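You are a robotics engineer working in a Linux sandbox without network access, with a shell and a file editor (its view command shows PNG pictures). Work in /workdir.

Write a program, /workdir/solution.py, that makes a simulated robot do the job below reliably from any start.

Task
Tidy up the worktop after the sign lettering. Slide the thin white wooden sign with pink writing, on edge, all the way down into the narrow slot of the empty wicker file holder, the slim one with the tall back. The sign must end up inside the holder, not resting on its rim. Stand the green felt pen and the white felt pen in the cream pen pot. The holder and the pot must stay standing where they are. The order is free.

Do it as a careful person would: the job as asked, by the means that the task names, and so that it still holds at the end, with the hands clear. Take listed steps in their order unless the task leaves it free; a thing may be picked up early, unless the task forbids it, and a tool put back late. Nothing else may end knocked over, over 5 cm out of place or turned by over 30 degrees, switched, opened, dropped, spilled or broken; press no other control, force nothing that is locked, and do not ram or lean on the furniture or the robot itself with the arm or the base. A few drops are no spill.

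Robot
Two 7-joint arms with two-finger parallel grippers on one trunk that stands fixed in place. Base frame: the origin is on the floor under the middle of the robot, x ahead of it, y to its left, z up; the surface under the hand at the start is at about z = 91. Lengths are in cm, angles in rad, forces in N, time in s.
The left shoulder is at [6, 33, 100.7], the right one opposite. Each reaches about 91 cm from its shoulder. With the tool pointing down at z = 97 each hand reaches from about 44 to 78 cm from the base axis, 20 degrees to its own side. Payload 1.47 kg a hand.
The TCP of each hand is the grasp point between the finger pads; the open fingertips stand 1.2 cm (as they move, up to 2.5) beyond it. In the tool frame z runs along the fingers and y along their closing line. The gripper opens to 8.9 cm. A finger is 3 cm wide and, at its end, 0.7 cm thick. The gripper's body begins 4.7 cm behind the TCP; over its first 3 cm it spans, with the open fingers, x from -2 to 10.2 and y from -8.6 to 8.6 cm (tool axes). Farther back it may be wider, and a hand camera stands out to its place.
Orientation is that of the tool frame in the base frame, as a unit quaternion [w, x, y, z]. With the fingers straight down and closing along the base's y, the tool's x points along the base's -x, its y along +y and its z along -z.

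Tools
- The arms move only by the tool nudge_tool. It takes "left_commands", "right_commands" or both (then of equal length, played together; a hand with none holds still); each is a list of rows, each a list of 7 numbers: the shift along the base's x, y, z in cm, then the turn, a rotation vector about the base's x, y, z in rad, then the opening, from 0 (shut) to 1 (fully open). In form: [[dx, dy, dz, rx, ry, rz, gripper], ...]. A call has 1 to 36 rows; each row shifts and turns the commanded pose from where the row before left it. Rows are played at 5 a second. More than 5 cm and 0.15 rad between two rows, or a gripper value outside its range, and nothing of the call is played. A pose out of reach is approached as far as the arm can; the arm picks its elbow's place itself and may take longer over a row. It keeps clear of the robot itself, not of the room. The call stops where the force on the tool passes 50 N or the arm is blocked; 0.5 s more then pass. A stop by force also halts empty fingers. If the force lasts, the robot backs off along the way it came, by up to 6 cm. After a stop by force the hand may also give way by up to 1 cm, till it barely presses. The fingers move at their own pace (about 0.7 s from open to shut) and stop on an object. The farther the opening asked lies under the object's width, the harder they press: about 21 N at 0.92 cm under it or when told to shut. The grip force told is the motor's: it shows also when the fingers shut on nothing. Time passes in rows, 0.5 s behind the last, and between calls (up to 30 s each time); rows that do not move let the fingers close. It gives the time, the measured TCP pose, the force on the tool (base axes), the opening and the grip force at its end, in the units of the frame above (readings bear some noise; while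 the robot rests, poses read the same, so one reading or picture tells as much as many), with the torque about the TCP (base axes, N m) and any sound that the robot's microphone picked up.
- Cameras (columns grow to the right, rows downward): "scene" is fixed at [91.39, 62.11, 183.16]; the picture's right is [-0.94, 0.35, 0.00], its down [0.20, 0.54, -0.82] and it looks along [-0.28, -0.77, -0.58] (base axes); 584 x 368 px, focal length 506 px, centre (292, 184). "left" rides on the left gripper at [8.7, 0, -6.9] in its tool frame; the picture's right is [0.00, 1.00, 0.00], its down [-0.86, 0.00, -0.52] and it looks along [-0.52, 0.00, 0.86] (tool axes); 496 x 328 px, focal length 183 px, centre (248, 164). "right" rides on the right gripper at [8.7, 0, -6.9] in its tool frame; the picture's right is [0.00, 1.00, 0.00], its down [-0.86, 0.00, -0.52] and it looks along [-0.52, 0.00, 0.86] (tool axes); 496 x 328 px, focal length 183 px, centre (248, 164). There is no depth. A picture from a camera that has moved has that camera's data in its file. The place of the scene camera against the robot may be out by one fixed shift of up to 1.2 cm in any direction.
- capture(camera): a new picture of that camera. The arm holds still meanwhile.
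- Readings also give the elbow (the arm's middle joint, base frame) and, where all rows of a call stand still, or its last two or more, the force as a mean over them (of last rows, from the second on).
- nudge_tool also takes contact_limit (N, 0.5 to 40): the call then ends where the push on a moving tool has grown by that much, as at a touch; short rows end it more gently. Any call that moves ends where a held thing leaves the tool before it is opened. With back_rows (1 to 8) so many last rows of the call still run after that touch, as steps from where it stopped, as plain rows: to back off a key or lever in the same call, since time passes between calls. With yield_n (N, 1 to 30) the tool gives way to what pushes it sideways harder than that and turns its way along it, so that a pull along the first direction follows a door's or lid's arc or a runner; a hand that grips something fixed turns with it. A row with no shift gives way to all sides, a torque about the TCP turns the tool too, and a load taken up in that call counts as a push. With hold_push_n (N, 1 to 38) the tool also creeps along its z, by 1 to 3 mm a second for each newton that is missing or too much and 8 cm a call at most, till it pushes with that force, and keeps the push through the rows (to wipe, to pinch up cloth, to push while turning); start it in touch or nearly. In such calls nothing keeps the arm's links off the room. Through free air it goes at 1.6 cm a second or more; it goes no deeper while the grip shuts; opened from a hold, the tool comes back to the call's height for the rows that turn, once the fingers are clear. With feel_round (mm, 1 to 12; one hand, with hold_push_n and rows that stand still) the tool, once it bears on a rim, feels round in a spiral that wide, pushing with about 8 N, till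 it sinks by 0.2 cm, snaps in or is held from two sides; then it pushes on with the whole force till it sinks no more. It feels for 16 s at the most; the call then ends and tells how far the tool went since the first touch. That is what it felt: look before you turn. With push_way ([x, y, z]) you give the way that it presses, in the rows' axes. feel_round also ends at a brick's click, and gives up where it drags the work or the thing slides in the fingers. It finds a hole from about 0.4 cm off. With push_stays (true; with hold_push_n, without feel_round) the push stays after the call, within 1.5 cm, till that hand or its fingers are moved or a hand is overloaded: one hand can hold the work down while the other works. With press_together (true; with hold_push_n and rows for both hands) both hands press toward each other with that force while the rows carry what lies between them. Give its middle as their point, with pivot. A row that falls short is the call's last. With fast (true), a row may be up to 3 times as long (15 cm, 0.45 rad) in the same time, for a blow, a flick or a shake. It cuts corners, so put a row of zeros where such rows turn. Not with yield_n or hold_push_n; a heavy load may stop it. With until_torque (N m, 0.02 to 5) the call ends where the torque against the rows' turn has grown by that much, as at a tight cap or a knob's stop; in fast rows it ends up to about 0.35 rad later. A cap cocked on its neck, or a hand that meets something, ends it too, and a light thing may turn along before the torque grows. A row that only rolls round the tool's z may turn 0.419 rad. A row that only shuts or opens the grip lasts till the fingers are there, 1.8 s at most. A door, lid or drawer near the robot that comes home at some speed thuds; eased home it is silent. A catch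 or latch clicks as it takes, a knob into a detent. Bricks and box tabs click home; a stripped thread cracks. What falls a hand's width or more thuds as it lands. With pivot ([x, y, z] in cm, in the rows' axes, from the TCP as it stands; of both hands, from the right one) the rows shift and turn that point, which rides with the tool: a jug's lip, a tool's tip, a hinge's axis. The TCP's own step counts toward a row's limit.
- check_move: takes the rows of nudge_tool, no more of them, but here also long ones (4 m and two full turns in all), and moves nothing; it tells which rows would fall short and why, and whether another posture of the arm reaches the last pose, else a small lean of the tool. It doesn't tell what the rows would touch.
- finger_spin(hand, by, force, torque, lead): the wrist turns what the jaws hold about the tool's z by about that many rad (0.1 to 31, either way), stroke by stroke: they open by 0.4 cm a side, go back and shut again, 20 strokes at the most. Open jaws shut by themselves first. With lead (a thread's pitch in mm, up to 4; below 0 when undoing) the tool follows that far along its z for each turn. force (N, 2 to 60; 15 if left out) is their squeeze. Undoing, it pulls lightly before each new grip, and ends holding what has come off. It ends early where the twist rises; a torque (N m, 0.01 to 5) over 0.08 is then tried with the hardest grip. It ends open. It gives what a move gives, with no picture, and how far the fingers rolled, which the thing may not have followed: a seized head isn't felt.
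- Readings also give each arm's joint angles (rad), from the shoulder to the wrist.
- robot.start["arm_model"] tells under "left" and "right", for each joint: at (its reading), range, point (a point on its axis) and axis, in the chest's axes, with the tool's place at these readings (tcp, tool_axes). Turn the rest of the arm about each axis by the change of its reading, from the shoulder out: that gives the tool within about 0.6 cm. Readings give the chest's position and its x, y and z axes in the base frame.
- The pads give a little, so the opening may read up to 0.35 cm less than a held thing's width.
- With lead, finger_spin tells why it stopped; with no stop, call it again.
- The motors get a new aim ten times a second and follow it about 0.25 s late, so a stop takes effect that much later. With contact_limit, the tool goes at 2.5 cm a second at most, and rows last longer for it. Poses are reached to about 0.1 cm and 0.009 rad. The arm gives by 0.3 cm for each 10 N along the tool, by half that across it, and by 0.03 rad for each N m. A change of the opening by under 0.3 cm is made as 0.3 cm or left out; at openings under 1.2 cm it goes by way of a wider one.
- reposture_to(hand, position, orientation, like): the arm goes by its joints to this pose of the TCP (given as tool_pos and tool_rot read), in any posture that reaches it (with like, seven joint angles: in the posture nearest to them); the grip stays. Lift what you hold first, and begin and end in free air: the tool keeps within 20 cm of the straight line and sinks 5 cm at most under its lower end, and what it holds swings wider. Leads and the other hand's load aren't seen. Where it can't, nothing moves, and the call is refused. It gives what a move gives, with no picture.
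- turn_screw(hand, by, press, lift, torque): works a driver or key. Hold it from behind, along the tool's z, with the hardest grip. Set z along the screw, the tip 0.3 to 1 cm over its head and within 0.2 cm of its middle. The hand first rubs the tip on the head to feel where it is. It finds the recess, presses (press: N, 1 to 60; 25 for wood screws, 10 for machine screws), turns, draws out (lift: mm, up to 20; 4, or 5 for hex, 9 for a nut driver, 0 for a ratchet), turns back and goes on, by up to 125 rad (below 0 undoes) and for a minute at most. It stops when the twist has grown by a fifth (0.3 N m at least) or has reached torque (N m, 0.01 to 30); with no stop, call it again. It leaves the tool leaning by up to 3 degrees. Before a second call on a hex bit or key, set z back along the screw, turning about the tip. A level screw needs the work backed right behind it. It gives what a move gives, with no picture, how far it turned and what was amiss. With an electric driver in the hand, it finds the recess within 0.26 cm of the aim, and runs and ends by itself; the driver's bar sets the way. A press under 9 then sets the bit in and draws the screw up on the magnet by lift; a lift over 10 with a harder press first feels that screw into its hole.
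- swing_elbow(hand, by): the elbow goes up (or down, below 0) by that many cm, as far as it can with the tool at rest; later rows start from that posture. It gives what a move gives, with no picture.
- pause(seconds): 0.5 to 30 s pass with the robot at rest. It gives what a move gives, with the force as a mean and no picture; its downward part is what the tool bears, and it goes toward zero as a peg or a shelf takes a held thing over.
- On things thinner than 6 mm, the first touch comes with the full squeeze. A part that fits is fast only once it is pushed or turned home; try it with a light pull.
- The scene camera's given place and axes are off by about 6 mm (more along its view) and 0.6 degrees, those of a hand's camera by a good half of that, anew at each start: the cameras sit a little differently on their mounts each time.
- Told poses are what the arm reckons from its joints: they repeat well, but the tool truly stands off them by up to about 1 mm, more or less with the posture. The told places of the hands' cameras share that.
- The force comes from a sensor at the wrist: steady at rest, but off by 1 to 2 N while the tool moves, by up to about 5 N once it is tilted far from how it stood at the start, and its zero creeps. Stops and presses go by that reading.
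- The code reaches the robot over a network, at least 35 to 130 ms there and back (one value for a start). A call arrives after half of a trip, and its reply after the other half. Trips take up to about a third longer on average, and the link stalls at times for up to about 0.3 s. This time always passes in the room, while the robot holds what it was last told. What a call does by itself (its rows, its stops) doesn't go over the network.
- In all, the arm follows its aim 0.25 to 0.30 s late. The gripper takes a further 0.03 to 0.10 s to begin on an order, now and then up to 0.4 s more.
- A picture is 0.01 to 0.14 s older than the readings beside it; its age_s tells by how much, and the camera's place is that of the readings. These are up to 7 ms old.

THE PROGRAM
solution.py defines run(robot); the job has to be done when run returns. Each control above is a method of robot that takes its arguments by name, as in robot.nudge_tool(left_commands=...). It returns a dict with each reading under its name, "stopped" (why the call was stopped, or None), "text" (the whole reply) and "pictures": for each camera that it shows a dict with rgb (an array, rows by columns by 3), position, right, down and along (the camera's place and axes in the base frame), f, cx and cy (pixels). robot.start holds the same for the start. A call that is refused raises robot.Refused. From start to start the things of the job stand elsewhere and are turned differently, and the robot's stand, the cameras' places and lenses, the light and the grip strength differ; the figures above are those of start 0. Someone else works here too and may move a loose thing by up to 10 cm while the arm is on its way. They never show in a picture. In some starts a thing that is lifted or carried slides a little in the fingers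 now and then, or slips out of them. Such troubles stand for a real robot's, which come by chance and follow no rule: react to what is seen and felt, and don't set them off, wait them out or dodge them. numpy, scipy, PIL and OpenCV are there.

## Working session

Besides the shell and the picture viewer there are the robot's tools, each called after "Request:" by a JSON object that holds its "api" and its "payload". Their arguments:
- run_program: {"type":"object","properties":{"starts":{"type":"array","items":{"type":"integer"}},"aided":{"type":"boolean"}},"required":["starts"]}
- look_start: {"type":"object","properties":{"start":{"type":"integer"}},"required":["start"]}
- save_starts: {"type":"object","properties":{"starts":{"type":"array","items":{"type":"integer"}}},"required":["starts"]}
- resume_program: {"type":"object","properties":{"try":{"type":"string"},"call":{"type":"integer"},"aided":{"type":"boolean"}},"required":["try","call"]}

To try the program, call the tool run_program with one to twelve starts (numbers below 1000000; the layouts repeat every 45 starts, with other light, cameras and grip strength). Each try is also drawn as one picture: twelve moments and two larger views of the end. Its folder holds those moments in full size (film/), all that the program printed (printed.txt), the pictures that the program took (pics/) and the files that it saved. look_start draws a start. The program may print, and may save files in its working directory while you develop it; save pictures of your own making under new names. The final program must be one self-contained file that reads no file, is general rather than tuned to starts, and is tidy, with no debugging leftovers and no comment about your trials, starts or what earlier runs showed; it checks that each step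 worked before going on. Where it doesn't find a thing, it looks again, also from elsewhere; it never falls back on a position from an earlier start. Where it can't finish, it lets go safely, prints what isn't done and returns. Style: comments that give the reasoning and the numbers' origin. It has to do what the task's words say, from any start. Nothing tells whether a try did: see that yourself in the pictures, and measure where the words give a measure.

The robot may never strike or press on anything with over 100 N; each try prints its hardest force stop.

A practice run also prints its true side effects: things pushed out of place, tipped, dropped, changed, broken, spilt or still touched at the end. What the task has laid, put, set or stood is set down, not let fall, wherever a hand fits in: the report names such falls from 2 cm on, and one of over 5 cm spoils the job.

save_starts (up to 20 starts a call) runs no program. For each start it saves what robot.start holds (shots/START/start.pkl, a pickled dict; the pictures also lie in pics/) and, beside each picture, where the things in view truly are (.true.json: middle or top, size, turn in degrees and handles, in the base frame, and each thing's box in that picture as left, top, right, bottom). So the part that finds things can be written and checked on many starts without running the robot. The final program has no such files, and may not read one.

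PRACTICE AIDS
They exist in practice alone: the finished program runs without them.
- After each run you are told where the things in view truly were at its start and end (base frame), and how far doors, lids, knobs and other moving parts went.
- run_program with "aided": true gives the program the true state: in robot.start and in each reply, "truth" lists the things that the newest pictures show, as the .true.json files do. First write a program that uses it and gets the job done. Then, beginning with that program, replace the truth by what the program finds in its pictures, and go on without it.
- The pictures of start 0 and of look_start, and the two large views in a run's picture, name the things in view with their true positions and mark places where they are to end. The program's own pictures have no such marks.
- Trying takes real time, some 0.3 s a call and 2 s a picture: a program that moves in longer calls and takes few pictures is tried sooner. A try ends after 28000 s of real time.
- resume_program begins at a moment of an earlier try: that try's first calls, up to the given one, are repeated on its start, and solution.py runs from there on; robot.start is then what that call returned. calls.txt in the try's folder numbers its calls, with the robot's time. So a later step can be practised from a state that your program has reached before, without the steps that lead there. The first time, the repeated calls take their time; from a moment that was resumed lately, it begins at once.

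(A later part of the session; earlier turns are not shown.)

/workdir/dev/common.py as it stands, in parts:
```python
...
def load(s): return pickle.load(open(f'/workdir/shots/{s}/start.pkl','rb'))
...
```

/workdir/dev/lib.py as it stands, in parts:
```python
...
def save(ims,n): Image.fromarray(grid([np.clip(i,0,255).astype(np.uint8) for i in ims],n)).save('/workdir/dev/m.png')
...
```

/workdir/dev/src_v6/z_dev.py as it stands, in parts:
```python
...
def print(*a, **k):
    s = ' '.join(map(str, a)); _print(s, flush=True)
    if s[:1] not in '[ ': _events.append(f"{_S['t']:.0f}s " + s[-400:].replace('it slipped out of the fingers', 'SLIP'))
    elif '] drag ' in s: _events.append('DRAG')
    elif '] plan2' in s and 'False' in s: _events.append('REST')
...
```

```bash
cd /workdir; cat dev/src/f_scene.py; cat dev/src/z_dev.py
```

```text
# ---------------------------------------------------------------- what is where

VESSELS = {"green pen": "pot", "white pen": "pot", "sign": "holder"}  # the job: what goes where
REDS = ("red pen 1", "red pen 2")  # these stand in the pot already

# How a thing can rest: its pose then, the heights at which to cut through it, and how far it may lean (rad).
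Stance = namedtuple("Stance", "pose heights lean")
UPRIGHT = np.eye(4)
STANCES = {
    HOLDER: [Stance(UPRIGHT, (2, 10, 18, 27), 0)],
    POT: [Stance(UPRIGHT, (2, 8), 0)],
    PEN: [Stance(shift((0, 0, PEN_RADIUS)) @ turn(Y, np.pi / 2), (PEN_RADIUS,), 0)],
    # Fallen, the sign lies on its writing, or on its back, propped up 12 degrees by the hanger, or leans on a thing.
    SIGN: [Stance(UPRIGHT, (1.5, 4, 7), 0),
           Stance(shift((0, 4.25, BOARD[Y])) @ turn(X, np.pi / 2), (0.5,), 0),
           Stance(shift((0, -4.25, BOARD[Y])) @ turn(X, np.radians(-78)), (0.7, 1.3, 1.9), 0)]
          + [Stance(shift((0, 0, 0.15)) @ turn(X, lean), (1, 3, 5), 0.3) for lean in (-0.7, -0.3, 0.3, 0.7)],
}
# Likely slides and turns of a held thing between the pads, in the tool's axes.
IN_HAND = np.array([0.5, 0.1, 0.5, 0.03, 0.2, 0.05])


def shape_of(name):
    return {"holder": HOLDER, "pot": POT, "sign": SIGN}.get(name, PEN)


def colour_of(name):
    return {"holder": "pale", "pot": "pale", "sign": "white"}.get(name, name.split()[0])


def disc(radius, step, z):
    """A grid of points that fills a level circle."""
    points = np.stack(np.meshgrid(*[np.arange(-radius, radius + step / 2, step)] * 2, [z]), -1).reshape(-1, 3)
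    return points[np.linalg.norm(points[:, :2], axis=1) <= radius + step / 4]


def remoteness(points):
    """Level distance from the nearer shoulder. The fingers reach 69 cm straight down, and 90 cm leaning."""
    return np.min([np.linalg.norm(points[..., :2] - at[:2], axis=-1) for at in SHOULDER.values()], 0)


def settle(views, name, pose, others, play, lean=0):
    """Fits a thing that rests on the worktop, free to slide by about `play` cm and to turn."""
    pivot = shift(pose[:3, 3]) @ turn(Z, np.arctan2(pose[Y, X], pose[X, X]))
    freedom = np.array([play, play, 0, lean, 0, play / 10])
    return fit(views, shape_of(name), colour_of(name), pose, others, freedom, pivot)


def sunk(shape, pose, others):
    """How deep a thing in this pose would stick in the worktop or in the other things."""
    corners = place(pose, np.concatenate(shape.corners))
    return max([TOP - corners[:, Z].min()] + [-other.gap(place(inverse(at), corners)).min() for other, at in others])


def best_of(found):
    """The (score, pose) pair that scores highest."""
    return max(found, key=lambda result: result[0])


class Scene:
    def __init__(self):
        self.poses = {}  # where each thing was last seen
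        self.stowed = set()  # the things known to be in their vessels
        self.handled = set()  # the things that have been lifted
        self.doubted = {}  # where a thing failed to show at a close look
        self.missed = []  # poses that a thing seemed to have when the fingers shut on nothing
        self.bare = np.zeros((0, 2))  # places that are surely bare worktop
        self.inland = np.zeros(floor_grid(1.0).shape[:2])  # how far each place lies from the worktop's edge

    def map_worktop(self, speckles, views):
        """Takes the worktop to be the bare patches, the things, and all gaps under 24 cm wide between them."""
        self.bare = speckles[filled(views, "pale", np.c_[speckles, np.full(len(speckles), TOP)], self.things()) < 0.1]
        grid = floor_grid(1.0)[..., :2]
        known = KDTree(np.vstack([self.bare] + [pose[:2, 3] for pose in self.poses.values()] + [(0, 0)]))
        wide = np.pad(grid, ((13, 13), (13, 13), (0, 0)), "reflect", reflect_type="odd")
        inland = distance_transform_edt(known.query(wide)[0] < 12)[13:-13, 13:-13] - 9  # patches reach 3 cm out
        self.inland = np.minimum(inland, 92 - remoteness(grid))  # out of reach is as bad as the floor

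    def risk(self, points):
        """How likely a thing that falls from points is to be lost: it scatters more from higher up."""
        index = np.moveaxis((points - floor_grid(1.0)[0, 0])[..., :2], -1, 0)
        inland = map_coordinates(self.inland, index, order=1, mode="nearest")
        return np.exp(np.minimum(-inland / (4 + 0.4 * (points[..., Z] - TOP).clip(0)), 1))

    def things(self, without=()):
        return [(shape_of(name), pose) for name, pose in self.poses.items() if name not in without]

    def boxes(self, without=()):
        return [part for shape, pose in self.things(without) for part in thing_boxes(shape, pose)]

    def contents(self, vessel):
        """Names of the things that are in a vessel."""
        inside = self.stowed.union(REDS)
        return [name for name in self.poses if name in inside and VESSELS.get(name, "pot") == vessel]

    def find(self, name, views, near=False):
        """Looks for a thing on the worktop, everywhere or near where it was; tells whether it is there.

        A thing shows more than 0.7 of its outline in clear pictures, and chance likenesses under 0.5.
        """
        shape, old = shape_of(name), self.poses.get(name)
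        others = self.things([name] + self.contents(name))
        found = []
        if old is not None:
            pose, share = settle(views, name, old, others, 0.5)
            found.append((share + 0.07, pose))  # where pictures leave a doubt, it has not moved
        # The sign falls over only when it is handled.
        for stance in STANCES[shape] if name in self.handled else STANCES[shape][:1]:
            for guess in guesses(views, shape, colour_of(name), stance, others, old if near else None):
                pose, share = settle(views, name, guess, others, 2, stance.lean)
                found.append((share - stance.lean / 5, pose))
        if shape is SIGN:  # in front of a pale thing the hanger hardly shows, so the board may face the other way
            pose, share = settle(views, name, best_of(found)[1] @ turn(Z, np.pi), others, 0.5)
            found.append((share - 0.07, pose))
        found = [(share - 0.2 * max(sunk(shape, pose, others) - 1, 0), pose) for share, pose in found]
        note('find', name, *best_of(found), np.array([f[0] for f in found[:1] + sorted(found[1:], key=lambda f: -f[0])[:2]]))
        found = [(share - 0.2 * sum(np.allclose(pose, missed, atol=0.5) for missed in self.missed), pose)
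                 for share, pose in found if share >= 0.55]
        if not found:
            return False
        pose = best_of(found)[1]
        if old is not None and shape is PEN and pose[:3, Z] @ old[:3, Z] < 0:
            pose = pose @ turn(X, np.pi)  # keeps the ends' names
        self.poses[name] = shift(pose[:3, 3]) if shape is POT else pose
        return True

    def find_in_pot(self, name, views):
        """Tries all lines from the pot's floor through its mouth for a pen; tells whether it is there."""
        pot = self.poses["pot"][:3, 3]
        feet, mouth = pot + disc(2.8, 0.8, POT_FLOOR), pot + disc(3.3, 0.3, POT_HEIGHT)
        feet, mouth = np.repeat(feet, len(mouth), 0), np.tile(mouth, (len(feet), 1))
        lines = feet[:, None] + unit(mouth - feet)[:, None] * np.array([6, 8, 9.8, 11, 12, 12.8, 13.6])[:, None]

        def in_sight(eye):
            """Not behind the wall, and not in line with the rim, which looks like a white streak itself."""
            depth = pot[Z] + POT_HEIGHT - lines[..., Z:]
            at_rim = lines + (eye - lines) * depth / (eye[Z] - lines[..., Z:]).clip(0.1)
            out = np.linalg.norm((at_rim - pot)[..., :2], axis=-1)
            return (out < 3.3) | ((out > 4.6) & (depth[..., 0] < 0))

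        others = self.things([name, "pot"] + self.contents("pot"))
        score = streaks(views, colour_of(name), lines, 1.1, (POT, self.poses["pot"]), others, in_sight)
        for other in set(self.contents("pot")) - {name}:
            score[(PEN.gap(place(inverse(self.poses[other]), lines[:, 3:])) < 0.4).any(1)] = 0
        best = score.argmax()
        if score[best] < 0.21:
            note('inpot', name, score[best])
            return False
        weights = np.maximum(score - 0.8 * score[best], 0) * (np.linalg.norm(mouth - mouth[best], axis=1) < 0.8)
        foot, through = np.average(feet, 0, weights), np.average(mouth, 0, weights)
        # The wall hides the foot, so it is found only to about 1.3 cm. But a pen that is
        # clear of the rim stands upright, and one that leans mostly keeps its foot where it was set.
        likely = [np.r_[through[:2], foot[Z]]] if np.linalg.norm((through - pot)[:2]) < 2.5 else []
        likely += list(place(self.poses[name], [(0, 0, -PEN_HALF)])) if name in self.poses else []
        foot = next((spot for spot in likely if np.linalg.norm(spot - foot) < 1.3), foot)
        self.poses[name] = aim(foot, through - foot, (0, 1, 0)) @ shift((0, 0, PEN_HALF))
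        note('inpot', name, score[best], self.poses[name])
        return True

    def find_in_holder(self, views):
        """Looks into the slot for the board's top edge, as deep as it is when the sign stands or leans on the floor."""
        poses = np.array([self.poses["holder"] @ shift((x, 0, z)) @ turn(Z, np.radians(yaw))
                          for x in np.arange(-3.9, 4, 0.3) for z in (0, HOLDER_FLOOR) for yaw in range(66, 115, 3)])
        lines = place(poses, [(x, 0, BOARD[Z]) for x in range(-7, 8)])

        def in_sight(eye):
            sight = lines[..., None, :] + unit(eye - lines)[..., None, :] * np.arange(0.5, 30)[:, None]
            return np.all([box_gap(wall, sight).min(-1) > 0.6 for wall in thing_boxes(HOLDER, self.poses["holder"])], 0)

        score = streaks(views, "white", lines, 0.8, (HOLDER, self.poses["holder"]), [], in_sight)
        note('inholder', score.max())
        return score.max() > 0.11

    def in_vessel(self, name, views):
        if VESSELS[name] not in self.poses:
            return False
        return self.find_in_holder(views) if name == "sign" else self.find_in_pot(name, views)

    def survey(self, views, carried=None):
        """Finds all things anew, and which of them are stowed; returns the names of those that do not show."""
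        for name in ("holder", "pot"):
            if not self.find(name, views):
                self.poses.pop(name, None)
        for name in REDS:
            self.poses.pop(name, None)
        for name in ("sign",) + REDS + ("green pen", "white pen"):
            if name in REDS:
                if "pot" in self.poses:
                    self.find_in_pot(name, views)
            elif name != carried and not (name in self.stowed and self.in_vessel(name, views)):
                if name in self.stowed:
                    self.stowed.remove(name)
                    self.poses.pop(name, None)
                if not self.find(name, views):
                    self.poses.pop(name, None)
                    if name in self.handled and self.in_vessel(name, views):
                        self.stowed.add(name)
        return {"holder", "pot", *VESSELS} - self.poses.keys() - self.stowed

    def gone(self, name, views):
        """Whether some picture shows a third or more of a thing's place to be empty."""
        return missing(views, shape_of(name), colour_of(name), self.poses[name], self.things([name])) > 0.33

    def confirm(self, name, views, covered=False):
        """Measures a thing again and returns how it has to be moved from where it was thought to be.

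        More than 1.2 cm is beyond the errors of measuring, so someone has moved it. Shade can make
        a thing seem to be gone: that is believed where the hand has it `covered`, or once a survey
        has found it in the same place again.
        """
        old = self.poses[name]
        if not (self.find(name, views, near=True) or covered) and self.gone(name, views):
            doubted, self.doubted[name] = self.doubted.get(name), old
            if doubted is None or apart(doubted, old)[0] > 1.2:
                raise Trouble(f"the {name} does not show where it was")
        distance, angle = apart(old, self.poses[name])
        if distance > 1.2 or angle > 0.15:
            raise Trouble(f"the {name} has been moved by {distance:.0f} cm")
        return self.poses[name] @ inverse(old)

    def confirm_hold(self, name, views, pads):
        """Measures a thing that hangs in the fingers; it may have slid or swung between the pads."""
        old, others = self.poses[name], self.things([name])
        found, swings = [], [(0, way * 0.2 * k) for k in range(1, 8) for way in (1, -1)]
        for slide, swing in [(0, 0), (1.5, 0), (-1.5, 0)] + swings:
            guess = pads @ shift((slide, 0, 0)) @ turn(Y, swing) @ inverse(pads) @ old
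            pose, share = fit(views, shape_of(name), colour_of(name), guess, others, IN_HAND, pads)
            found.append((share + (0.07 if slide == swing == 0 else 0), pose))
            if found[0][0] > 0.62:
                break
        share, pose = best_of(found)
        corners = shape_of(name).corners[0]
        slid = np.linalg.norm(place(pose, corners) - place(old, corners), axis=1).max()
        # A white thing in front of pale walls shows few edges, and chance likenesses are then
        # as good. So a poor fit counts only if the thing is seen to be gone from where it was.
        needed = 0.35 if self.gone(name, views) else 0.62
        note('hold', name, share, pose, len(found), slid, missing(views, shape_of(name), colour_of(name), old, others))
        if slid > 0.5 and share > needed:  # a smaller slide is within the errors of measuring
            self.poses[name] = pose

    def goals(self, name):
        vessel = VESSELS[name]
        if vessel not in self.poses:
            raise Stuck(f"the {vessel} was not found")
        if name == "sign":
            return slot_places(self.poses[vessel])
        return pot_places(self.poses[vessel], [self.poses[pen] for pen in self.contents(vessel)])

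    def rests(self, name, stance):
        """Places on bare worktop to set a thing down in a stance; first those near it and far from the edge."""
        shape, chance, count = shape_of(name), np.random.default_rng(0), 600
        if not len(self.bare):
            return []
        spots = np.unique(self.bare.round(), axis=0)
        middles = np.c_[chance.choice(spots, count), np.full(count, TOP)]
        poses = shift(middles) @ turn(Z, chance.uniform(0, 2 * np.pi, count)) @ stance
        balls, ground = thing_balls(shape, np.eye(4)), KDTree(spots)
        # Bare patches are 6 cm wide and 4 cm apart.
        good = ground.query(place(poses, balls[:, :3])[..., :2])[0].max(1) < 3
        good &= room(poses, balls, self.boxes([name]) + [MAST]) > 3
        costs = 0.03 * apart(poses, self.poses[name])[0] + 6 * self.risk(middles + (0, 0, LIFT))
        return [Place(poses[i], raised(poses[i], LIFT), costs[i]) for i in np.argsort(costs) if good[i]]

    def drags(self, name):
        """Straight, free ways over the worktop for a lying thing; first those that end in easy reach, in the open."""
        pose, obstacles = self.poses[name], self.boxes([name]) + [MAST]
        balls, found = thing_balls(shape_of(name), np.eye(4)), []
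        for bearing, length in itertools.product(np.radians(np.arange(0, 360, 20)), (6, 12, 18, 26)):
            way = length * np.array([np.cos(bearing), np.sin(bearing), 0])
            passed = shift(np.linspace(NONE, way, 10)) @ pose
            gaps, (start, end) = room(passed, balls, obstacles), place(passed[[0, -1]], balls[:, :3])
            if gaps.min() > min(gaps[0] - 0.3, 1.5) and self.risk(end).mean() < max(0.6, self.risk(start).mean()):
                cost = 0.15 * max(remoteness(end).max() - 60, 0) + 0.3 * max(9 - gaps[-1], 0) + 0.03 * length
                found.append(Place(pose, passed[-1], cost + 3 * self.risk(end + (0, 0, LIFT)).mean()))
        return sorted(found, key=lambda drag: drag.cost)


# ---- development harness (not part of the final program)
import pickle, time, traceback
np.set_printoptions(precision=2, suppress=True, linewidth=220)
_S = {'truth': [], 't': 0, 'log': [], 'calls': 0, 'st': None}
def _fmt(a):
    if isinstance(a, np.ndarray) and a.shape == (4, 4):
        return f"<{a[:3,3]} x{a[:3,0]} z{a[:3,2]}>"
    return f"{a:.2f}" if isinstance(a, float) else str(a)
def _tr(kind):
    return [f"{t['centre']} y{t['yaw']} t{t['tilt']}" for t in _S['truth'] if t['name'] == kind and 'centre' in t]
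def note(*a):
    line = f"[{_S['calls']}|{_S['t']:.0f}] " + ' '.join(_fmt(x) for x in a)
    if len(a) > 1 and isinstance(a[1], str) and _S['truth']:
        kind = {'sign': 'wooden plaque', 'holder': 'leaflet basket', 'pot': 'pen pot'}.get(a[1], 'felt pen')
        P = [x for x in a if isinstance(x, np.ndarray) and x.shape == (4, 4)]
        T = [t for t in _S['truth'] if t['name'] == kind and 'centre' in t]
        if P and T:
            c = place(P[0], [{'sign': (0, 1.675, 7.66), 'holder': (0, 0, 14.8), 'pot': (0, 0, 5)}.get(a[1], (0, 0, 0))])[0]
            t = min(T, key=lambda t: np.linalg.norm(c - t['centre']))
            line += f"  ERR {c - t['centre']} true yaw {t['yaw']} tilt {t['tilt']}"
        elif T: line += f"  TRUE {_tr(kind)}"
    print(line, flush=True)
class _Proxy:
    def __init__(s, r): s._r = r; s.start = r.start; s.Refused = r.Refused; _S['st'] = r.start; _S['truth'] = r.start.get('truth', [])
    def __getattr__(s, n):
        def f(**k):
            _S['calls'] += 1
            out = getattr(s._r, n)(**k)
            _S['truth'] = out.get('truth', _S['truth']); _S['t'] = out.get('t', _S['t'])
            if n == 'capture': _keep(k['camera'], out['pictures'][k['camera']])
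            elif 't' in out:
                _S['st'] = out
                if out.get('stopped'): print('   stopped:', out['stopped'][:110])
            return out
        return f
def _keep(name, pic):
    _S['log'].append(dict(name=name, pic=pic, truth=_S['truth'], call=_S['calls'], st={k: v for k, v in _S['st'].items() if k not in ('pictures', 'arm_model', 'truth', 'text')}))
_run, _print, _events = run, print, []
def print(*a, **k):
    s = ' '.join(map(str, a)); _print(s, flush=True)
    if s[:1] not in '[ ': _events.append(f"{_S['t']:.0f}s " + s[-400:].replace('it slipped out of the fingers', 'SLIP'))
    elif '] drag ' in s: _events.append('DRAG')
    elif '] plan2' in s and 'False' in s: _events.append('REST')
def _verdict():
    T = [t for e in _S['log'][-7:] for t in e['truth'] if 'centre' in t]; last = lambda n: [t for t in T if t['name'] == n][-1:]
    out = []
    for pot in last('pen pot'):
        pens = {tuple(np.round(t['centre'])): t for t in T if t['name'] == 'felt pen'}.values()
        out += [f"r{np.linalg.norm((np.array(t['centre']) - pot['centre'])[:2]):.1f}t{min(t['tilt'], 180 - t['tilt']):.0f}" for t in pens]
    for h in last('leaflet basket'):
        for t in last('wooden plaque'):
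            out.append(f"sign{place(inverse(shift((*h['centre'][:2], TOP)) @ turn(Z, np.radians(h['yaw']))), [t['centre']])[0].round(1)} t{t['tilt']}")
    return ' '.join(out)
def run(robot):
    p = _Proxy(robot); t = time.process_time()
    for c, pic in robot.start.setdefault('pictures', {}).items(): _keep(c, pic)
    try: _run(p)
    except Exception: print(traceback.format_exc()[-900:])
    finally: pickle.dump(_S['log'], open('log.pkl', 'wb'))
    _print(' ' * 3000, '|'.join(_events), '\nEND', _verdict(), 'cpu', round(time.process_time() - t), 'pics', len(_S['log']))
```

```bash
cd /workdir; python - <<'E'
from PIL import Image
import numpy as np,cv2
d='runs/036_start1016/pics/'
import glob
fs=['063_scene','064_left','065_right','068_scene','069_left','070_right','091_scene','092_left','093_right','114_scene','115_left','116_right']
print(sorted(glob.glob(d+'*.png'))[:60])
E
grep -n capture runs/036_start1016/calls.txt | head -70; ls runs/036_start1016; ls runs/036_start1016/film
```

```text
['runs/036_start1016/pics/000_left.png', 'runs/036_start1016/pics/000_right.png', 'runs/036_start1016/pics/000_scene.png', 'runs/036_start1016/pics/017_right.png', 'runs/036_start1016/pics/022_right.png', 'runs/036_start1016/pics/026_right.png', 'runs/036_start1016/pics/039_left.png', 'runs/036_start1016/pics/043_left.png', 'runs/036_start1016/pics/048_left.png', 'runs/036_start1016/pics/049_scene.png', 'runs/036_start1016/pics/058_scene.png', 'runs/036_start1016/pics/059_left.png', 'runs/036_start1016/pics/060_right.png', 'runs/036_start1016/pics/063_scene.png', 'runs/036_start1016/pics/064_left.png', 'runs/036_start1016/pics/065_right.png', 'runs/036_start1016/pics/068_scene.png', 'runs/036_start1016/pics/069_left.png', 'runs/036_start1016/pics/070_right.png', 'runs/036_start1016/pics/091_scene.png',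 'runs/036_start1016/pics/092_left.png', 'runs/036_start1016/pics/093_right.png', 'runs/036_start1016/pics/095_right.png', 'runs/036_start1016/pics/102_left.png', 'runs/036_start1016/pics/107_left.png', 'runs/036_start1016/pics/112_left.png', 'runs/036_start1016/pics/113_scene.png', 'runs/036_start1016/pics/114_scene.png', 'runs/036_start1016/pics/115_left.png', 'runs/036_start1016/pics/116_right.png', 'runs/036_start1016/pics/125_scene.png', 'runs/036_start1016/pics/126_left.png', 'runs/036_start1016/pics/127_right.png', 'runs/036_start1016/pics/132_scene.png', 'runs/036_start1016/pics/133_left.png', 'runs/036_start1016/pics/134_right.png', 'runs/036_start1016/pics/142_right.png', 'runs/036_start1016/pics/146_right.png', 'runs/036_start1016/pics/151_right.png', 'runs/036_start1016/pics/158_left.png', 'runs/036_start1016/pics/162_left.png', 'runs/036_start1016/pics/166_left.png', 'runs/036_start1016/pics/168_scene.png', 'runs/036_start1016/pics/174_scene.png', 'runs/036_start1016/pics/175_left.png', 'runs/036_start1016/pics/176_right.png', 'runs/036_start1016/pics/179_scene.png', 'runs/036_start1016/pics/180_left.png', 'runs/036_start1016/pics/181_right.png', 'runs/036_start1016/pics/184_scene.png', 'runs/036_start1016/pics/185_left.png', 'runs/036_start1016/pics/186_right.png', 'runs/036_start1016/pics/200_scene.png', 'runs/036_start1016/pics/201_left.png', 'runs/036_start1016/pics/202_right.png', 'runs/036_start1016/pics/206_scene.png', 'runs/036_start1016/pics/207_left.png', 'runs/036_start1016/pics/208_right.png', 'runs/036_start1016/pics/218_right.png', 'runs/036_start1016/pics/222_right.png']
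14:14 18.2 s capture
18:18 22.5 s capture
22:22 26.9 s capture
32:32 39.9 s capture
36:36 44.1 s capture
40:40 48.5 s capture
41:41 48.7 s capture
48:48 70.3 s capture
49:49 70.5 s capture
50:50 70.6 s capture
53:53 74.3 s capture
54:54 74.5 s capture
55:55 74.6 s capture
58:58 78.7 s capture
59:59 78.8 s capture
60:60 79.0 s capture
78:78 98.9 s capture
79:79 99.1 s capture
80:80 99.2 s capture
82:82 101.8 s capture
88:88 109.7 s capture
92:92 113.9 s capture
96:96 118.4 s capture
97:97 118.5 s capture
98:98 121.8 s capture
99:99 122.0 s capture
100:100 122.1 s capture
108:108 134.7 s capture
109:109 134.9 s capture
110:110 135.0 s capture
114:114 145.8 s capture
115:115 146.0 s capture
116:116 146.1 s capture
123:123 155.7 s capture
127:127 159.9 s capture
131:131 164.3 s capture
137:137 172.0 s capture
141:141 176.4 s capture
145:145 181.1 s capture
146:146 181.2 s capture
151:151 197.3 s capture
152:152 197.5 s capture
153:153 197.6 s capture
156:156 201.3 s capture
157:157 201.5 s capture
158:158 201.6 s capture
161:161 205.6 s capture
162:162 205.7 s capture
163:163 205.8 s capture
176:176 220.5 s capture
177:177 220.6 s capture
178:178 220.7 s capture
182:182 230.8 s capture
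183:183 230.9 s capture
184:184 231.0 s capture
193:193 245.1 s capture
197:197 250.1 s capture
201:201 254.6 s capture
207:207 262.3 s capture
211:211 266.6 s capture
215:215 271.0 s capture
216:216 271.2 s capture
223:223 290.0 s capture
224:224 290.2 s capture
225:225 290.3 s capture
228:228 294.5 s capture
229:229 294.7 s capture
230:230 294.8 s capture
235:235 304.4 s capture
236:236 304.5 s capture
calls.txt
film
film.png
pics
printed.txt
solution.py
00_0s.png
01_34s.png
02_79s.png
03_111s.png
04_154s.png
05_197s.png
06_271s.png
07_321s.png
08_380s.png
09_428s.png
10_484s.png
11_523s.png
```

```bash
cd /workdir; python - <<'E'
from PIL import Image
import numpy as np,cv2,json
d='runs/036_start1016/pics/'
rows=[['068_scene','069_left','070_right'],['091_scene','092_left','093_right'],['125_scene','126_left','127_right'],['132_scene','133_left','134_right']]
R=[]
for r in rows:
    ims=[]
    for f in r:
        im=np.array(Image.open(d+f+'.png').convert('RGB'))
        im=cv2.resize(im,(584,380))
        cv2.putText(im,f,(5,25),0,0.8,(255,255,0),2)
        ims.append(im)
    R.append(np.hstack(ims))
Image.fromarray(np.vstack(R)).save('dev/m.png')
E
```

```text
(no output)
```

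View /workdir/dev/m.png

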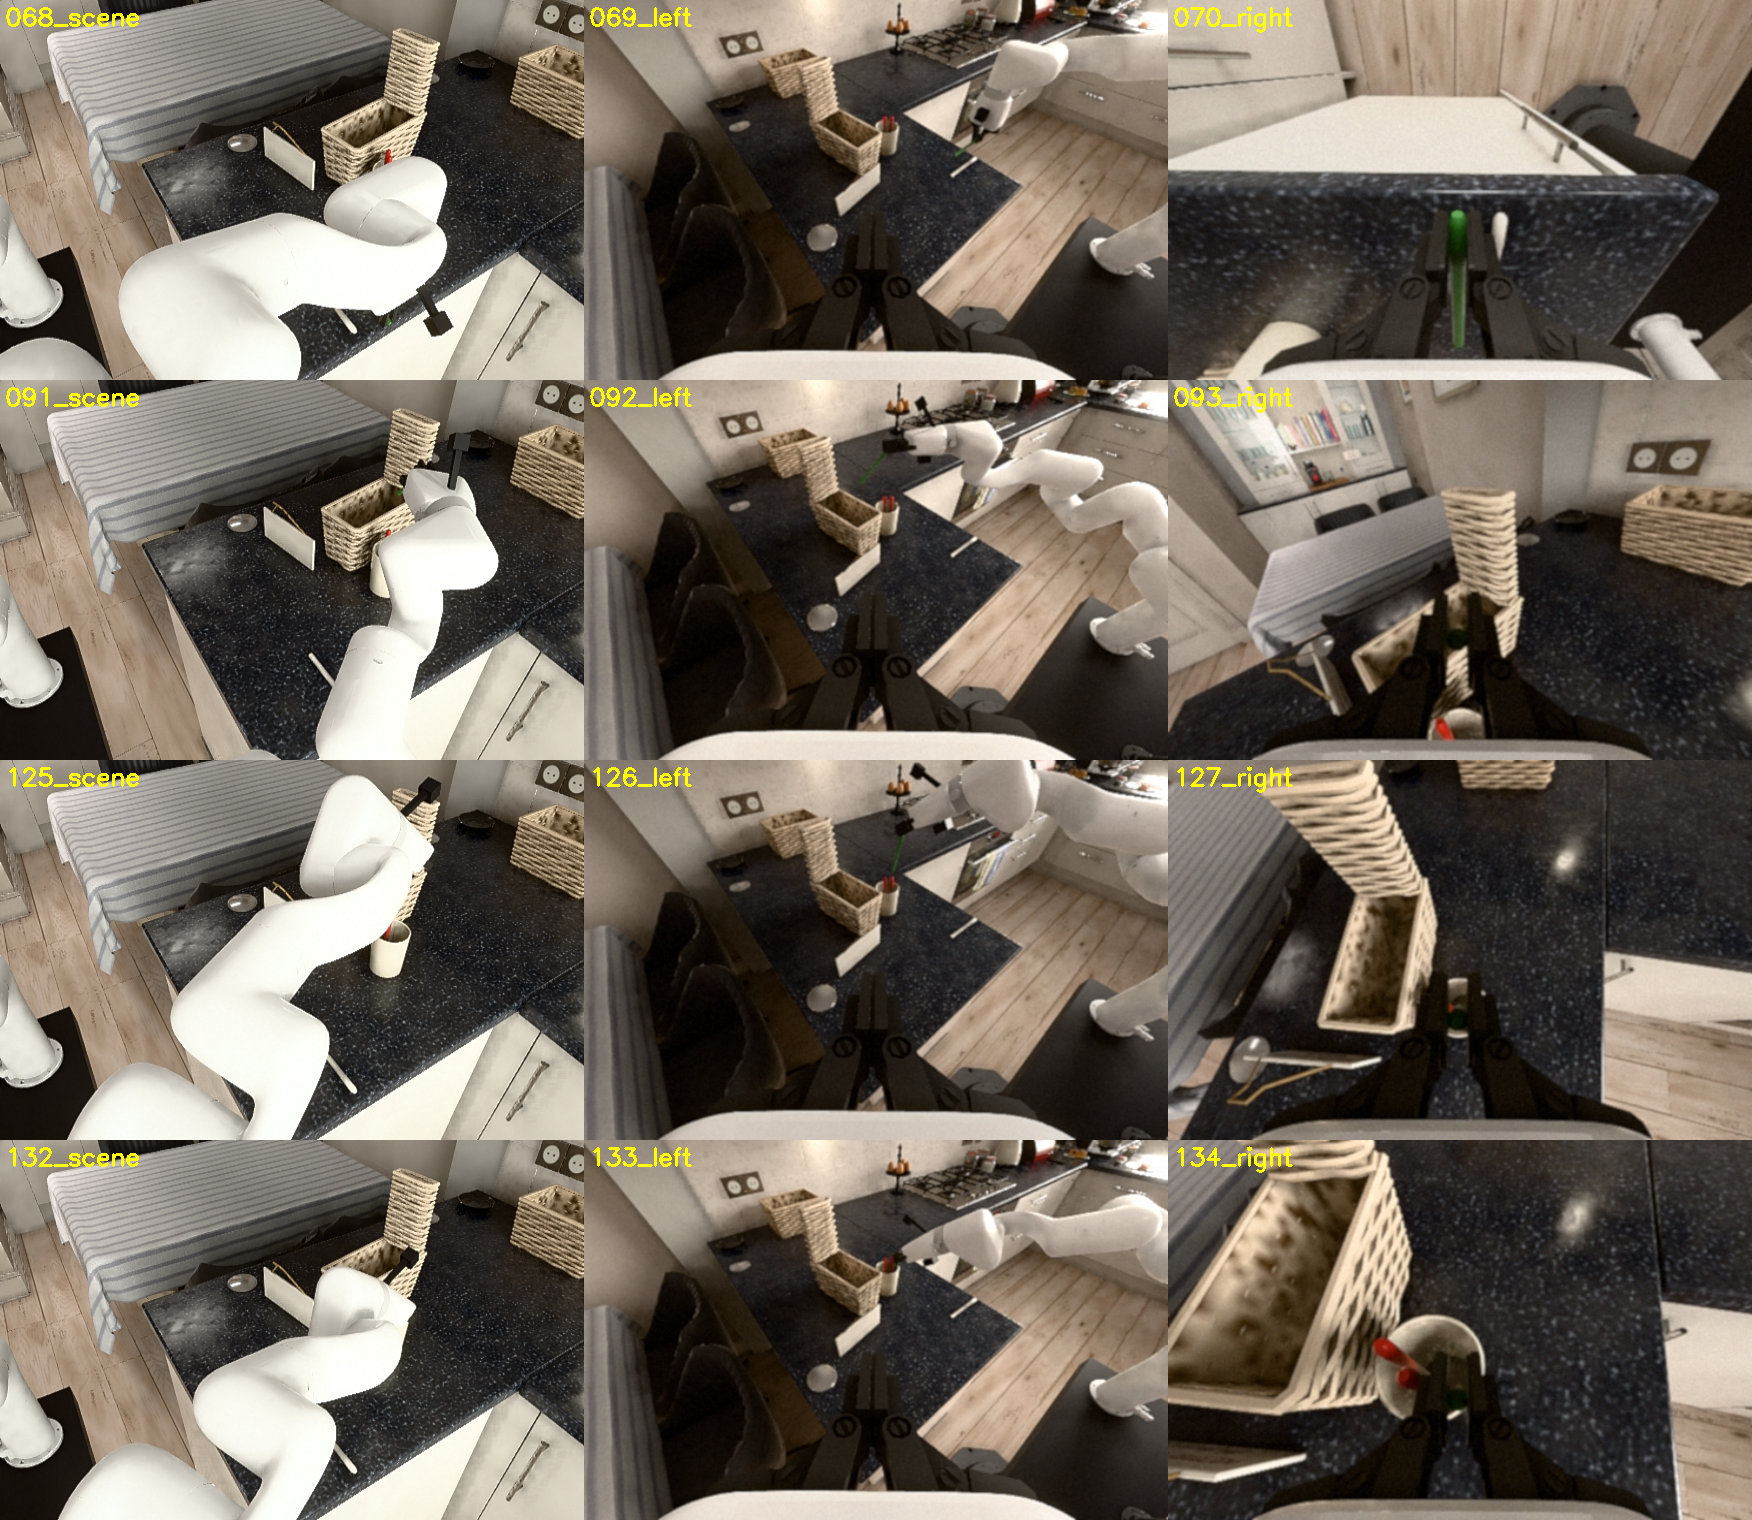

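```bash
cd /workdir; python - <<'E'
from PIL import Image
import numpy as np,cv2,json,glob,os
d='runs/036_start1016/pics/'
fs=sorted(glob.glob(d+'*.json'))
import sys
sys.path.insert(0,'.')
j=json.load(open(d+'134_right.json'));print(j)
E
```

```text
{'position': [79.69, -2.25, 116.38], 'right': [0.2351, -0.9673, -0.0959], 'down': [-0.9085, -0.1837, -0.3752], 'along': [0.3454, 0.1753, -0.922], 'f': 183.0, 'cx': 248.0, 'cy': 164.0, 'age_s': 0.108}
```

```bash
cd /workdir; cat > dev/t60.py <<'E'
# crops round a point from all pictures of a run
from PIL import Image
import numpy as np,cv2,json,glob,os,sys
d=sys.argv[1]+'/pics/'; P=np.array(eval(sys.argv[2]),float); a,b=int(sys.argv[3]),int(sys.argv[4])
ims=[]
for f in sorted(glob.glob(d+'*.png')):
    n=os.path.basename(f)[:-4]
    if not a<=int(n[:3])<=b: continue
    j=json.load(open(f[:-4]+'.json'))
    v=P-j['position']; z=v@j['along']
    if z<3: continue
    u,w=j['cx']+j['f']*(v@j['right'])/z, j['cy']+j['f']*(v@j['down'])/z
    im=np.array(Image.open(f).convert('RGB'))
    if not(0<u<im.shape[1] and 0<w<im.shape[0]): continue
    r=10*j['f']/z; s=110/r
    M=np.array([[s,0,110-s*u],[0,s,110-s*w]])
    c=cv2.warpAffine(im,M,(220,220),flags=cv2.INTER_CUBIC)
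    cv2.putText(c,n,(3,16),0,0.55,(255,255,0),1); ims.append(c)
while len(ims)%8: ims.append(ims[0]*0)
Image.fromarray(np.vstack([np.hstack(ims[i:i+8]) for i in range(0,len(ims),8)])).save('dev/m.png')
E
python dev/t60.py runs/036_start1016 "(81,2.5,101)" 95 260
```

```text
(no output)
```

View /workdir/dev/m.png

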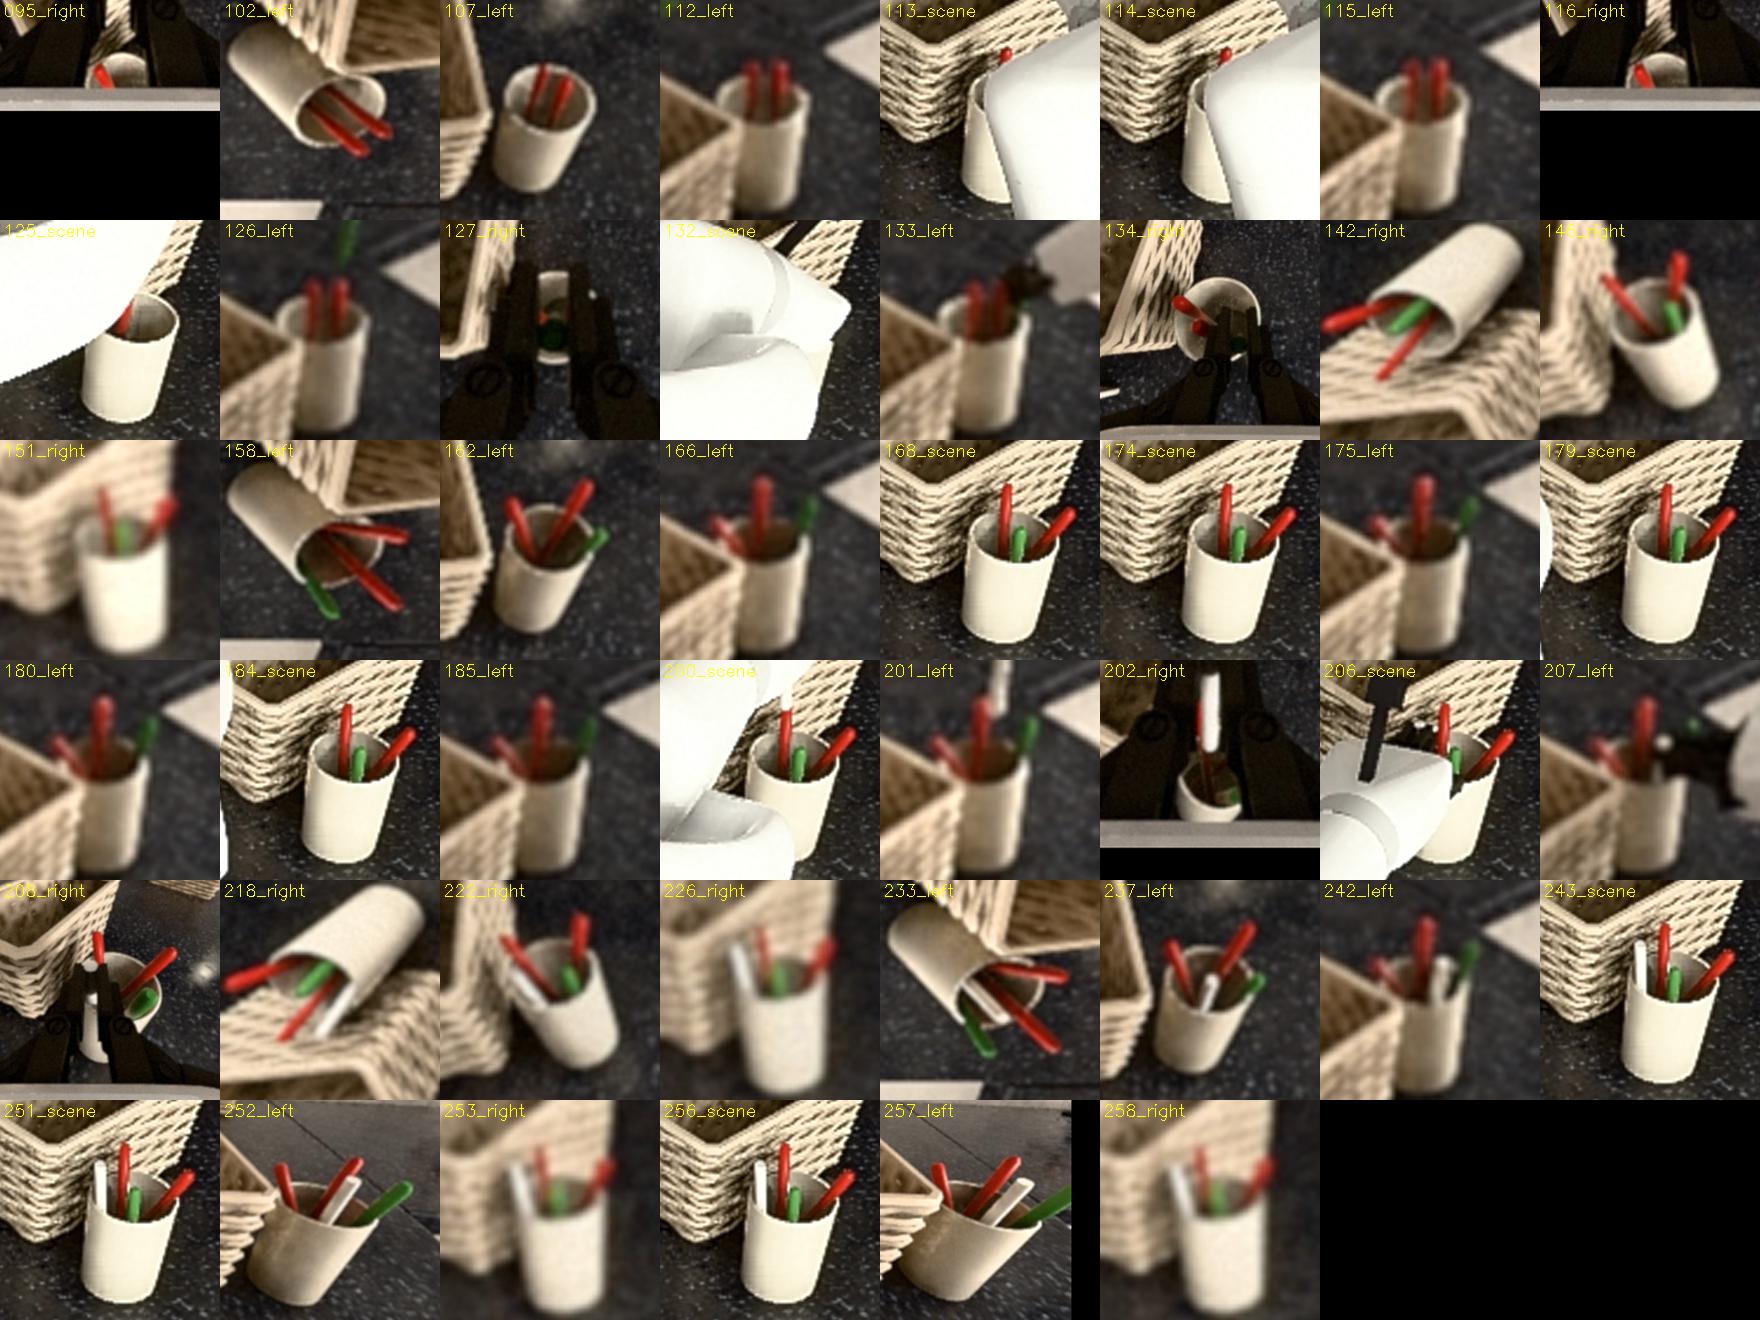

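```bash
cd /workdir; cat > solution.py <<'E'
import numpy as np
def run(robot):
    s = robot.start
    print({k: s[k] for k in s if k.startswith('right_') and 'joint' not in k})
    for c in ('left', 'right'):
        out = robot.capture(camera=c)
        for t in out.get('truth', []):
            if 'pen' in t['name']: print(c, t)
E
```

```text
(no output)
```

Request:
{"api": "resume_program", "payload": {"try": "036_start1016", "call": 113, "aided": true}}

```text
start 1016: the program ran to its end; ended at 146 s after 2 calls; force stops 0; side effects: pen is still touched; picture: runs/037_start1016/film.png
truly, at the start (base frame, cm): felt pen middle [60.5, -16.0, 91.5], turned 0.0 degrees; band pot top [82.2, 2.2, 91.4], turned -169.0 degrees; felt pen middle [57.0, -12.1, 91.5], turned 0.0 degrees; wooden plaque middle [67.9, 23.8, 98.7], turned 100.0 degrees
truly, at the end (base frame, cm): felt pen middle [80.9, -0.1, 98.5], turned 95.0 degrees; band pot top [82.2, 2.1, 91.4], turned -169.0 degrees; felt pen middle [57.0, -12.1, 91.5], turned 0.0 degrees; wooden plaque middle [67.9, 23.8, 98.7], turned 100.0 degrees; felt pen middle [80.6, 1.8, 98.5], turned -79.0 degrees; felt pen middle [81.9, 3.7, 98.5], turned -79.0 degrees; pen pot middle [82.2, 2.1, 96.0], turned -169.0 degrees; leaflet basket middle [88.3, 15.6, 105.8], turned -82.0 degrees
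truly, parts that move: peninsula cupboard door turns from 0 (shut) to 88 (open) degrees: 0 at the start, 0 to 0 on the way, 0 at the end
{'right_tool_pos': [79.81, -1.11, 105.27], 'right_tool_rot': [-0.095, 0.889, 0.085, 0.439], 'right_contact_force': [0.0, 0.2, 0.4], 'right_torque': [0.09, 0.01, 0.07], 'right_opening': 1.08, 'right_grasp_force': 23.3, 'right_elbow': [26.4, -25.32, 120.88]}
left {'name': 'felt pen', 'centre': [80.9, -0.1, 98.5], 'size': [1.1, 1.1, 14.2], 'yaw': 95.0, 'tilt': 10, 'foot_top_z': [91.3, 105.6]}
left {'name': 'felt pen', 'centre': [57.0, -12.1, 91.5], 'size': [1.1, 1.1, 14.2], 'yaw': 0.0, 'tilt': 89, 'foot_top_z': [90.9, 92.1]}
left {'name': 'felt pen', 'centre': [80.6, 1.8, 98.5], 'size': [1.1, 1.1, 14.2], 'yaw': -79.0, 'tilt': 0, 'foot_top_z': [91.4, 105.6]}
left {'name': 'felt pen', 'centre': [81.9, 3.7, 98.5], 'size': [1.1, 1.1, 14.2], 'yaw': -79.0, 'tilt': 0, 'foot_top_z': [91.4, 105.6]}
left {'name': 'pen pot', 'centre': [82.2, 2.1, 96.0], 'size': [8.0, 7.6, 10.0], 'yaw': -169.0, 'tilt': 0, 'foot_top_z': [91.0, 101.0]}
right {'name': 'felt pen', 'centre': [80.9, -0.1, 98.5], 'size': [1.1, 1.1, 14.2], 'yaw': 95.0, 'tilt': 10, 'foot_top_z': [91.3, 105.6]}
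right {'name': 'felt pen', 'centre': [57.0, -12.1, 91.5], 'size': [1.1, 1.1, 14.2], 'yaw': 0.0, 'tilt': 89, 'foot_top_z': [90.9, 92.1]}
right {'name': 'felt pen', 'centre': [80.6, 1.8, 98.5], 'size': [1.1, 1.1, 14.2], 'yaw': -79.0, 'tilt': 0, 'foot_top_z': [91.4, 105.6]}
right {'name': 'felt pen', 'centre': [81.9, 3.7, 98.5], 'size': [1.1, 1.1, 14.2], 'yaw': -79.0, 'tilt': 0, 'foot_top_z': [91.4, 105.6]}
right {'name': 'pen pot', 'centre': [82.2, 2.1, 96.0], 'size': [8.0, 7.6, 10.0], 'yaw': -169.0, 'tilt': 0, 'foot_top_z': [91.0, 101.0]}
```

Request:
{"api": "resume_program", "payload": {"try": "036_start1016", "call": 117, "aided": true}}

```text
start 1016: the program ran to its end; ended at 148 s after 2 calls; force stops 0; side effects: pen was pushed out of place; pen is still touched; picture: runs/038_start1016/film.png
truly, at the start (base frame, cm): felt pen middle [60.5, -16.0, 91.5], turned 0.0 degrees; band pot top [82.2, 2.2, 91.4], turned -169.0 degrees; felt pen middle [57.0, -12.1, 91.5], turned 0.0 degrees; wooden plaque middle [67.9, 23.8, 98.7], turned 100.0 degrees
truly, at the end (base frame, cm): felt pen middle [80.7, 0.0, 98.4], turned 94.0 degrees; band pot top [82.2, 2.1, 91.4], turned -169.0 degrees; felt pen middle [57.0, -12.1, 91.5], turned 0.0 degrees; wooden plaque middle [67.9, 23.8, 98.7], turned 100.0 degrees; felt pen middle [83.8, 1.4, 98.1], turned -77.0 degrees; felt pen middle [82.2, 3.1, 97.7], turned -10.0 degrees; pen pot middle [82.2, 2.1, 96.0], turned -169.0 degrees; leaflet basket middle [88.3, 15.6, 105.8], turned -82.0 degrees
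{'right_tool_pos': [79.82, -1.12, 105.27], 'right_tool_rot': [-0.096, 0.888, 0.084, 0.441], 'right_contact_force': [0.1, 0.2, -0.1], 'right_mean force': [-0.02, 0.19, 0.03], 'right_torque': [0.06, 0.04, 0.06], 'right_opening': 1.64, 'right_grasp_force': 0.0, 'right_elbow': [26.41, -25.3, 120.99]}
left {'name': 'felt pen', 'centre': [80.7, 0.0, 98.4], 'size': [1.1, 1.1, 14.2], 'yaw': 94.0, 'tilt': 12, 'foot_top_z': [91.3, 105.5]}
left {'name': 'felt pen', 'centre': [57.0, -12.1, 91.5], 'size': [1.1, 1.1, 14.2], 'yaw': 0.0, 'tilt': 89, 'foot_top_z': [90.9, 92.1]}
left {'name': 'felt pen', 'centre': [84.0, 1.7, 98.1], 'size': [1.1, 1.1, 14.2], 'yaw': -78.0, 'tilt': 24, 'foot_top_z': [91.3, 104.9]}
left {'name': 'felt pen', 'centre': [82.2, 3.1, 97.7], 'size': [1.1, 1.1, 14.2], 'yaw': -10.0, 'tilt': 31, 'foot_top_z': [91.2, 104.2]}
left {'name': 'pen pot', 'centre': [82.2, 2.1, 96.0], 'size': [8.0, 7.6, 10.0], 'yaw': -169.0, 'tilt': 0, 'foot_top_z': [91.0, 101.0]}
right {'name': 'felt pen', 'centre': [80.7, 0.0, 98.4], 'size': [1.1, 1.1, 14.2], 'yaw': 94.0, 'tilt': 12, 'foot_top_z': [91.3, 105.5]}
right {'name': 'felt pen', 'centre': [57.0, -12.1, 91.5], 'size': [1.1, 1.1, 14.2], 'yaw': 0.0, 'tilt': 89, 'foot_top_z': [90.9, 92.1]}
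right {'name': 'felt pen', 'centre': [83.8, 1.4, 98.1], 'size': [1.1, 1.1, 14.2], 'yaw': -77.0, 'tilt': 24, 'foot_top_z': [91.3, 104.8]}
right {'name': 'felt pen', 'centre': [82.2, 3.1, 97.7], 'size': [1.1, 1.1, 14.2], 'yaw': -10.0, 'tilt': 31, 'foot_top_z': [91.2, 104.2]}
right {'name': 'pen pot', 'centre': [82.2, 2.1, 96.0], 'size': [8.0, 7.6, 10.0], 'yaw': -169.0, 'tilt': 0, 'foot_top_z': [91.0, 101.0]}
```

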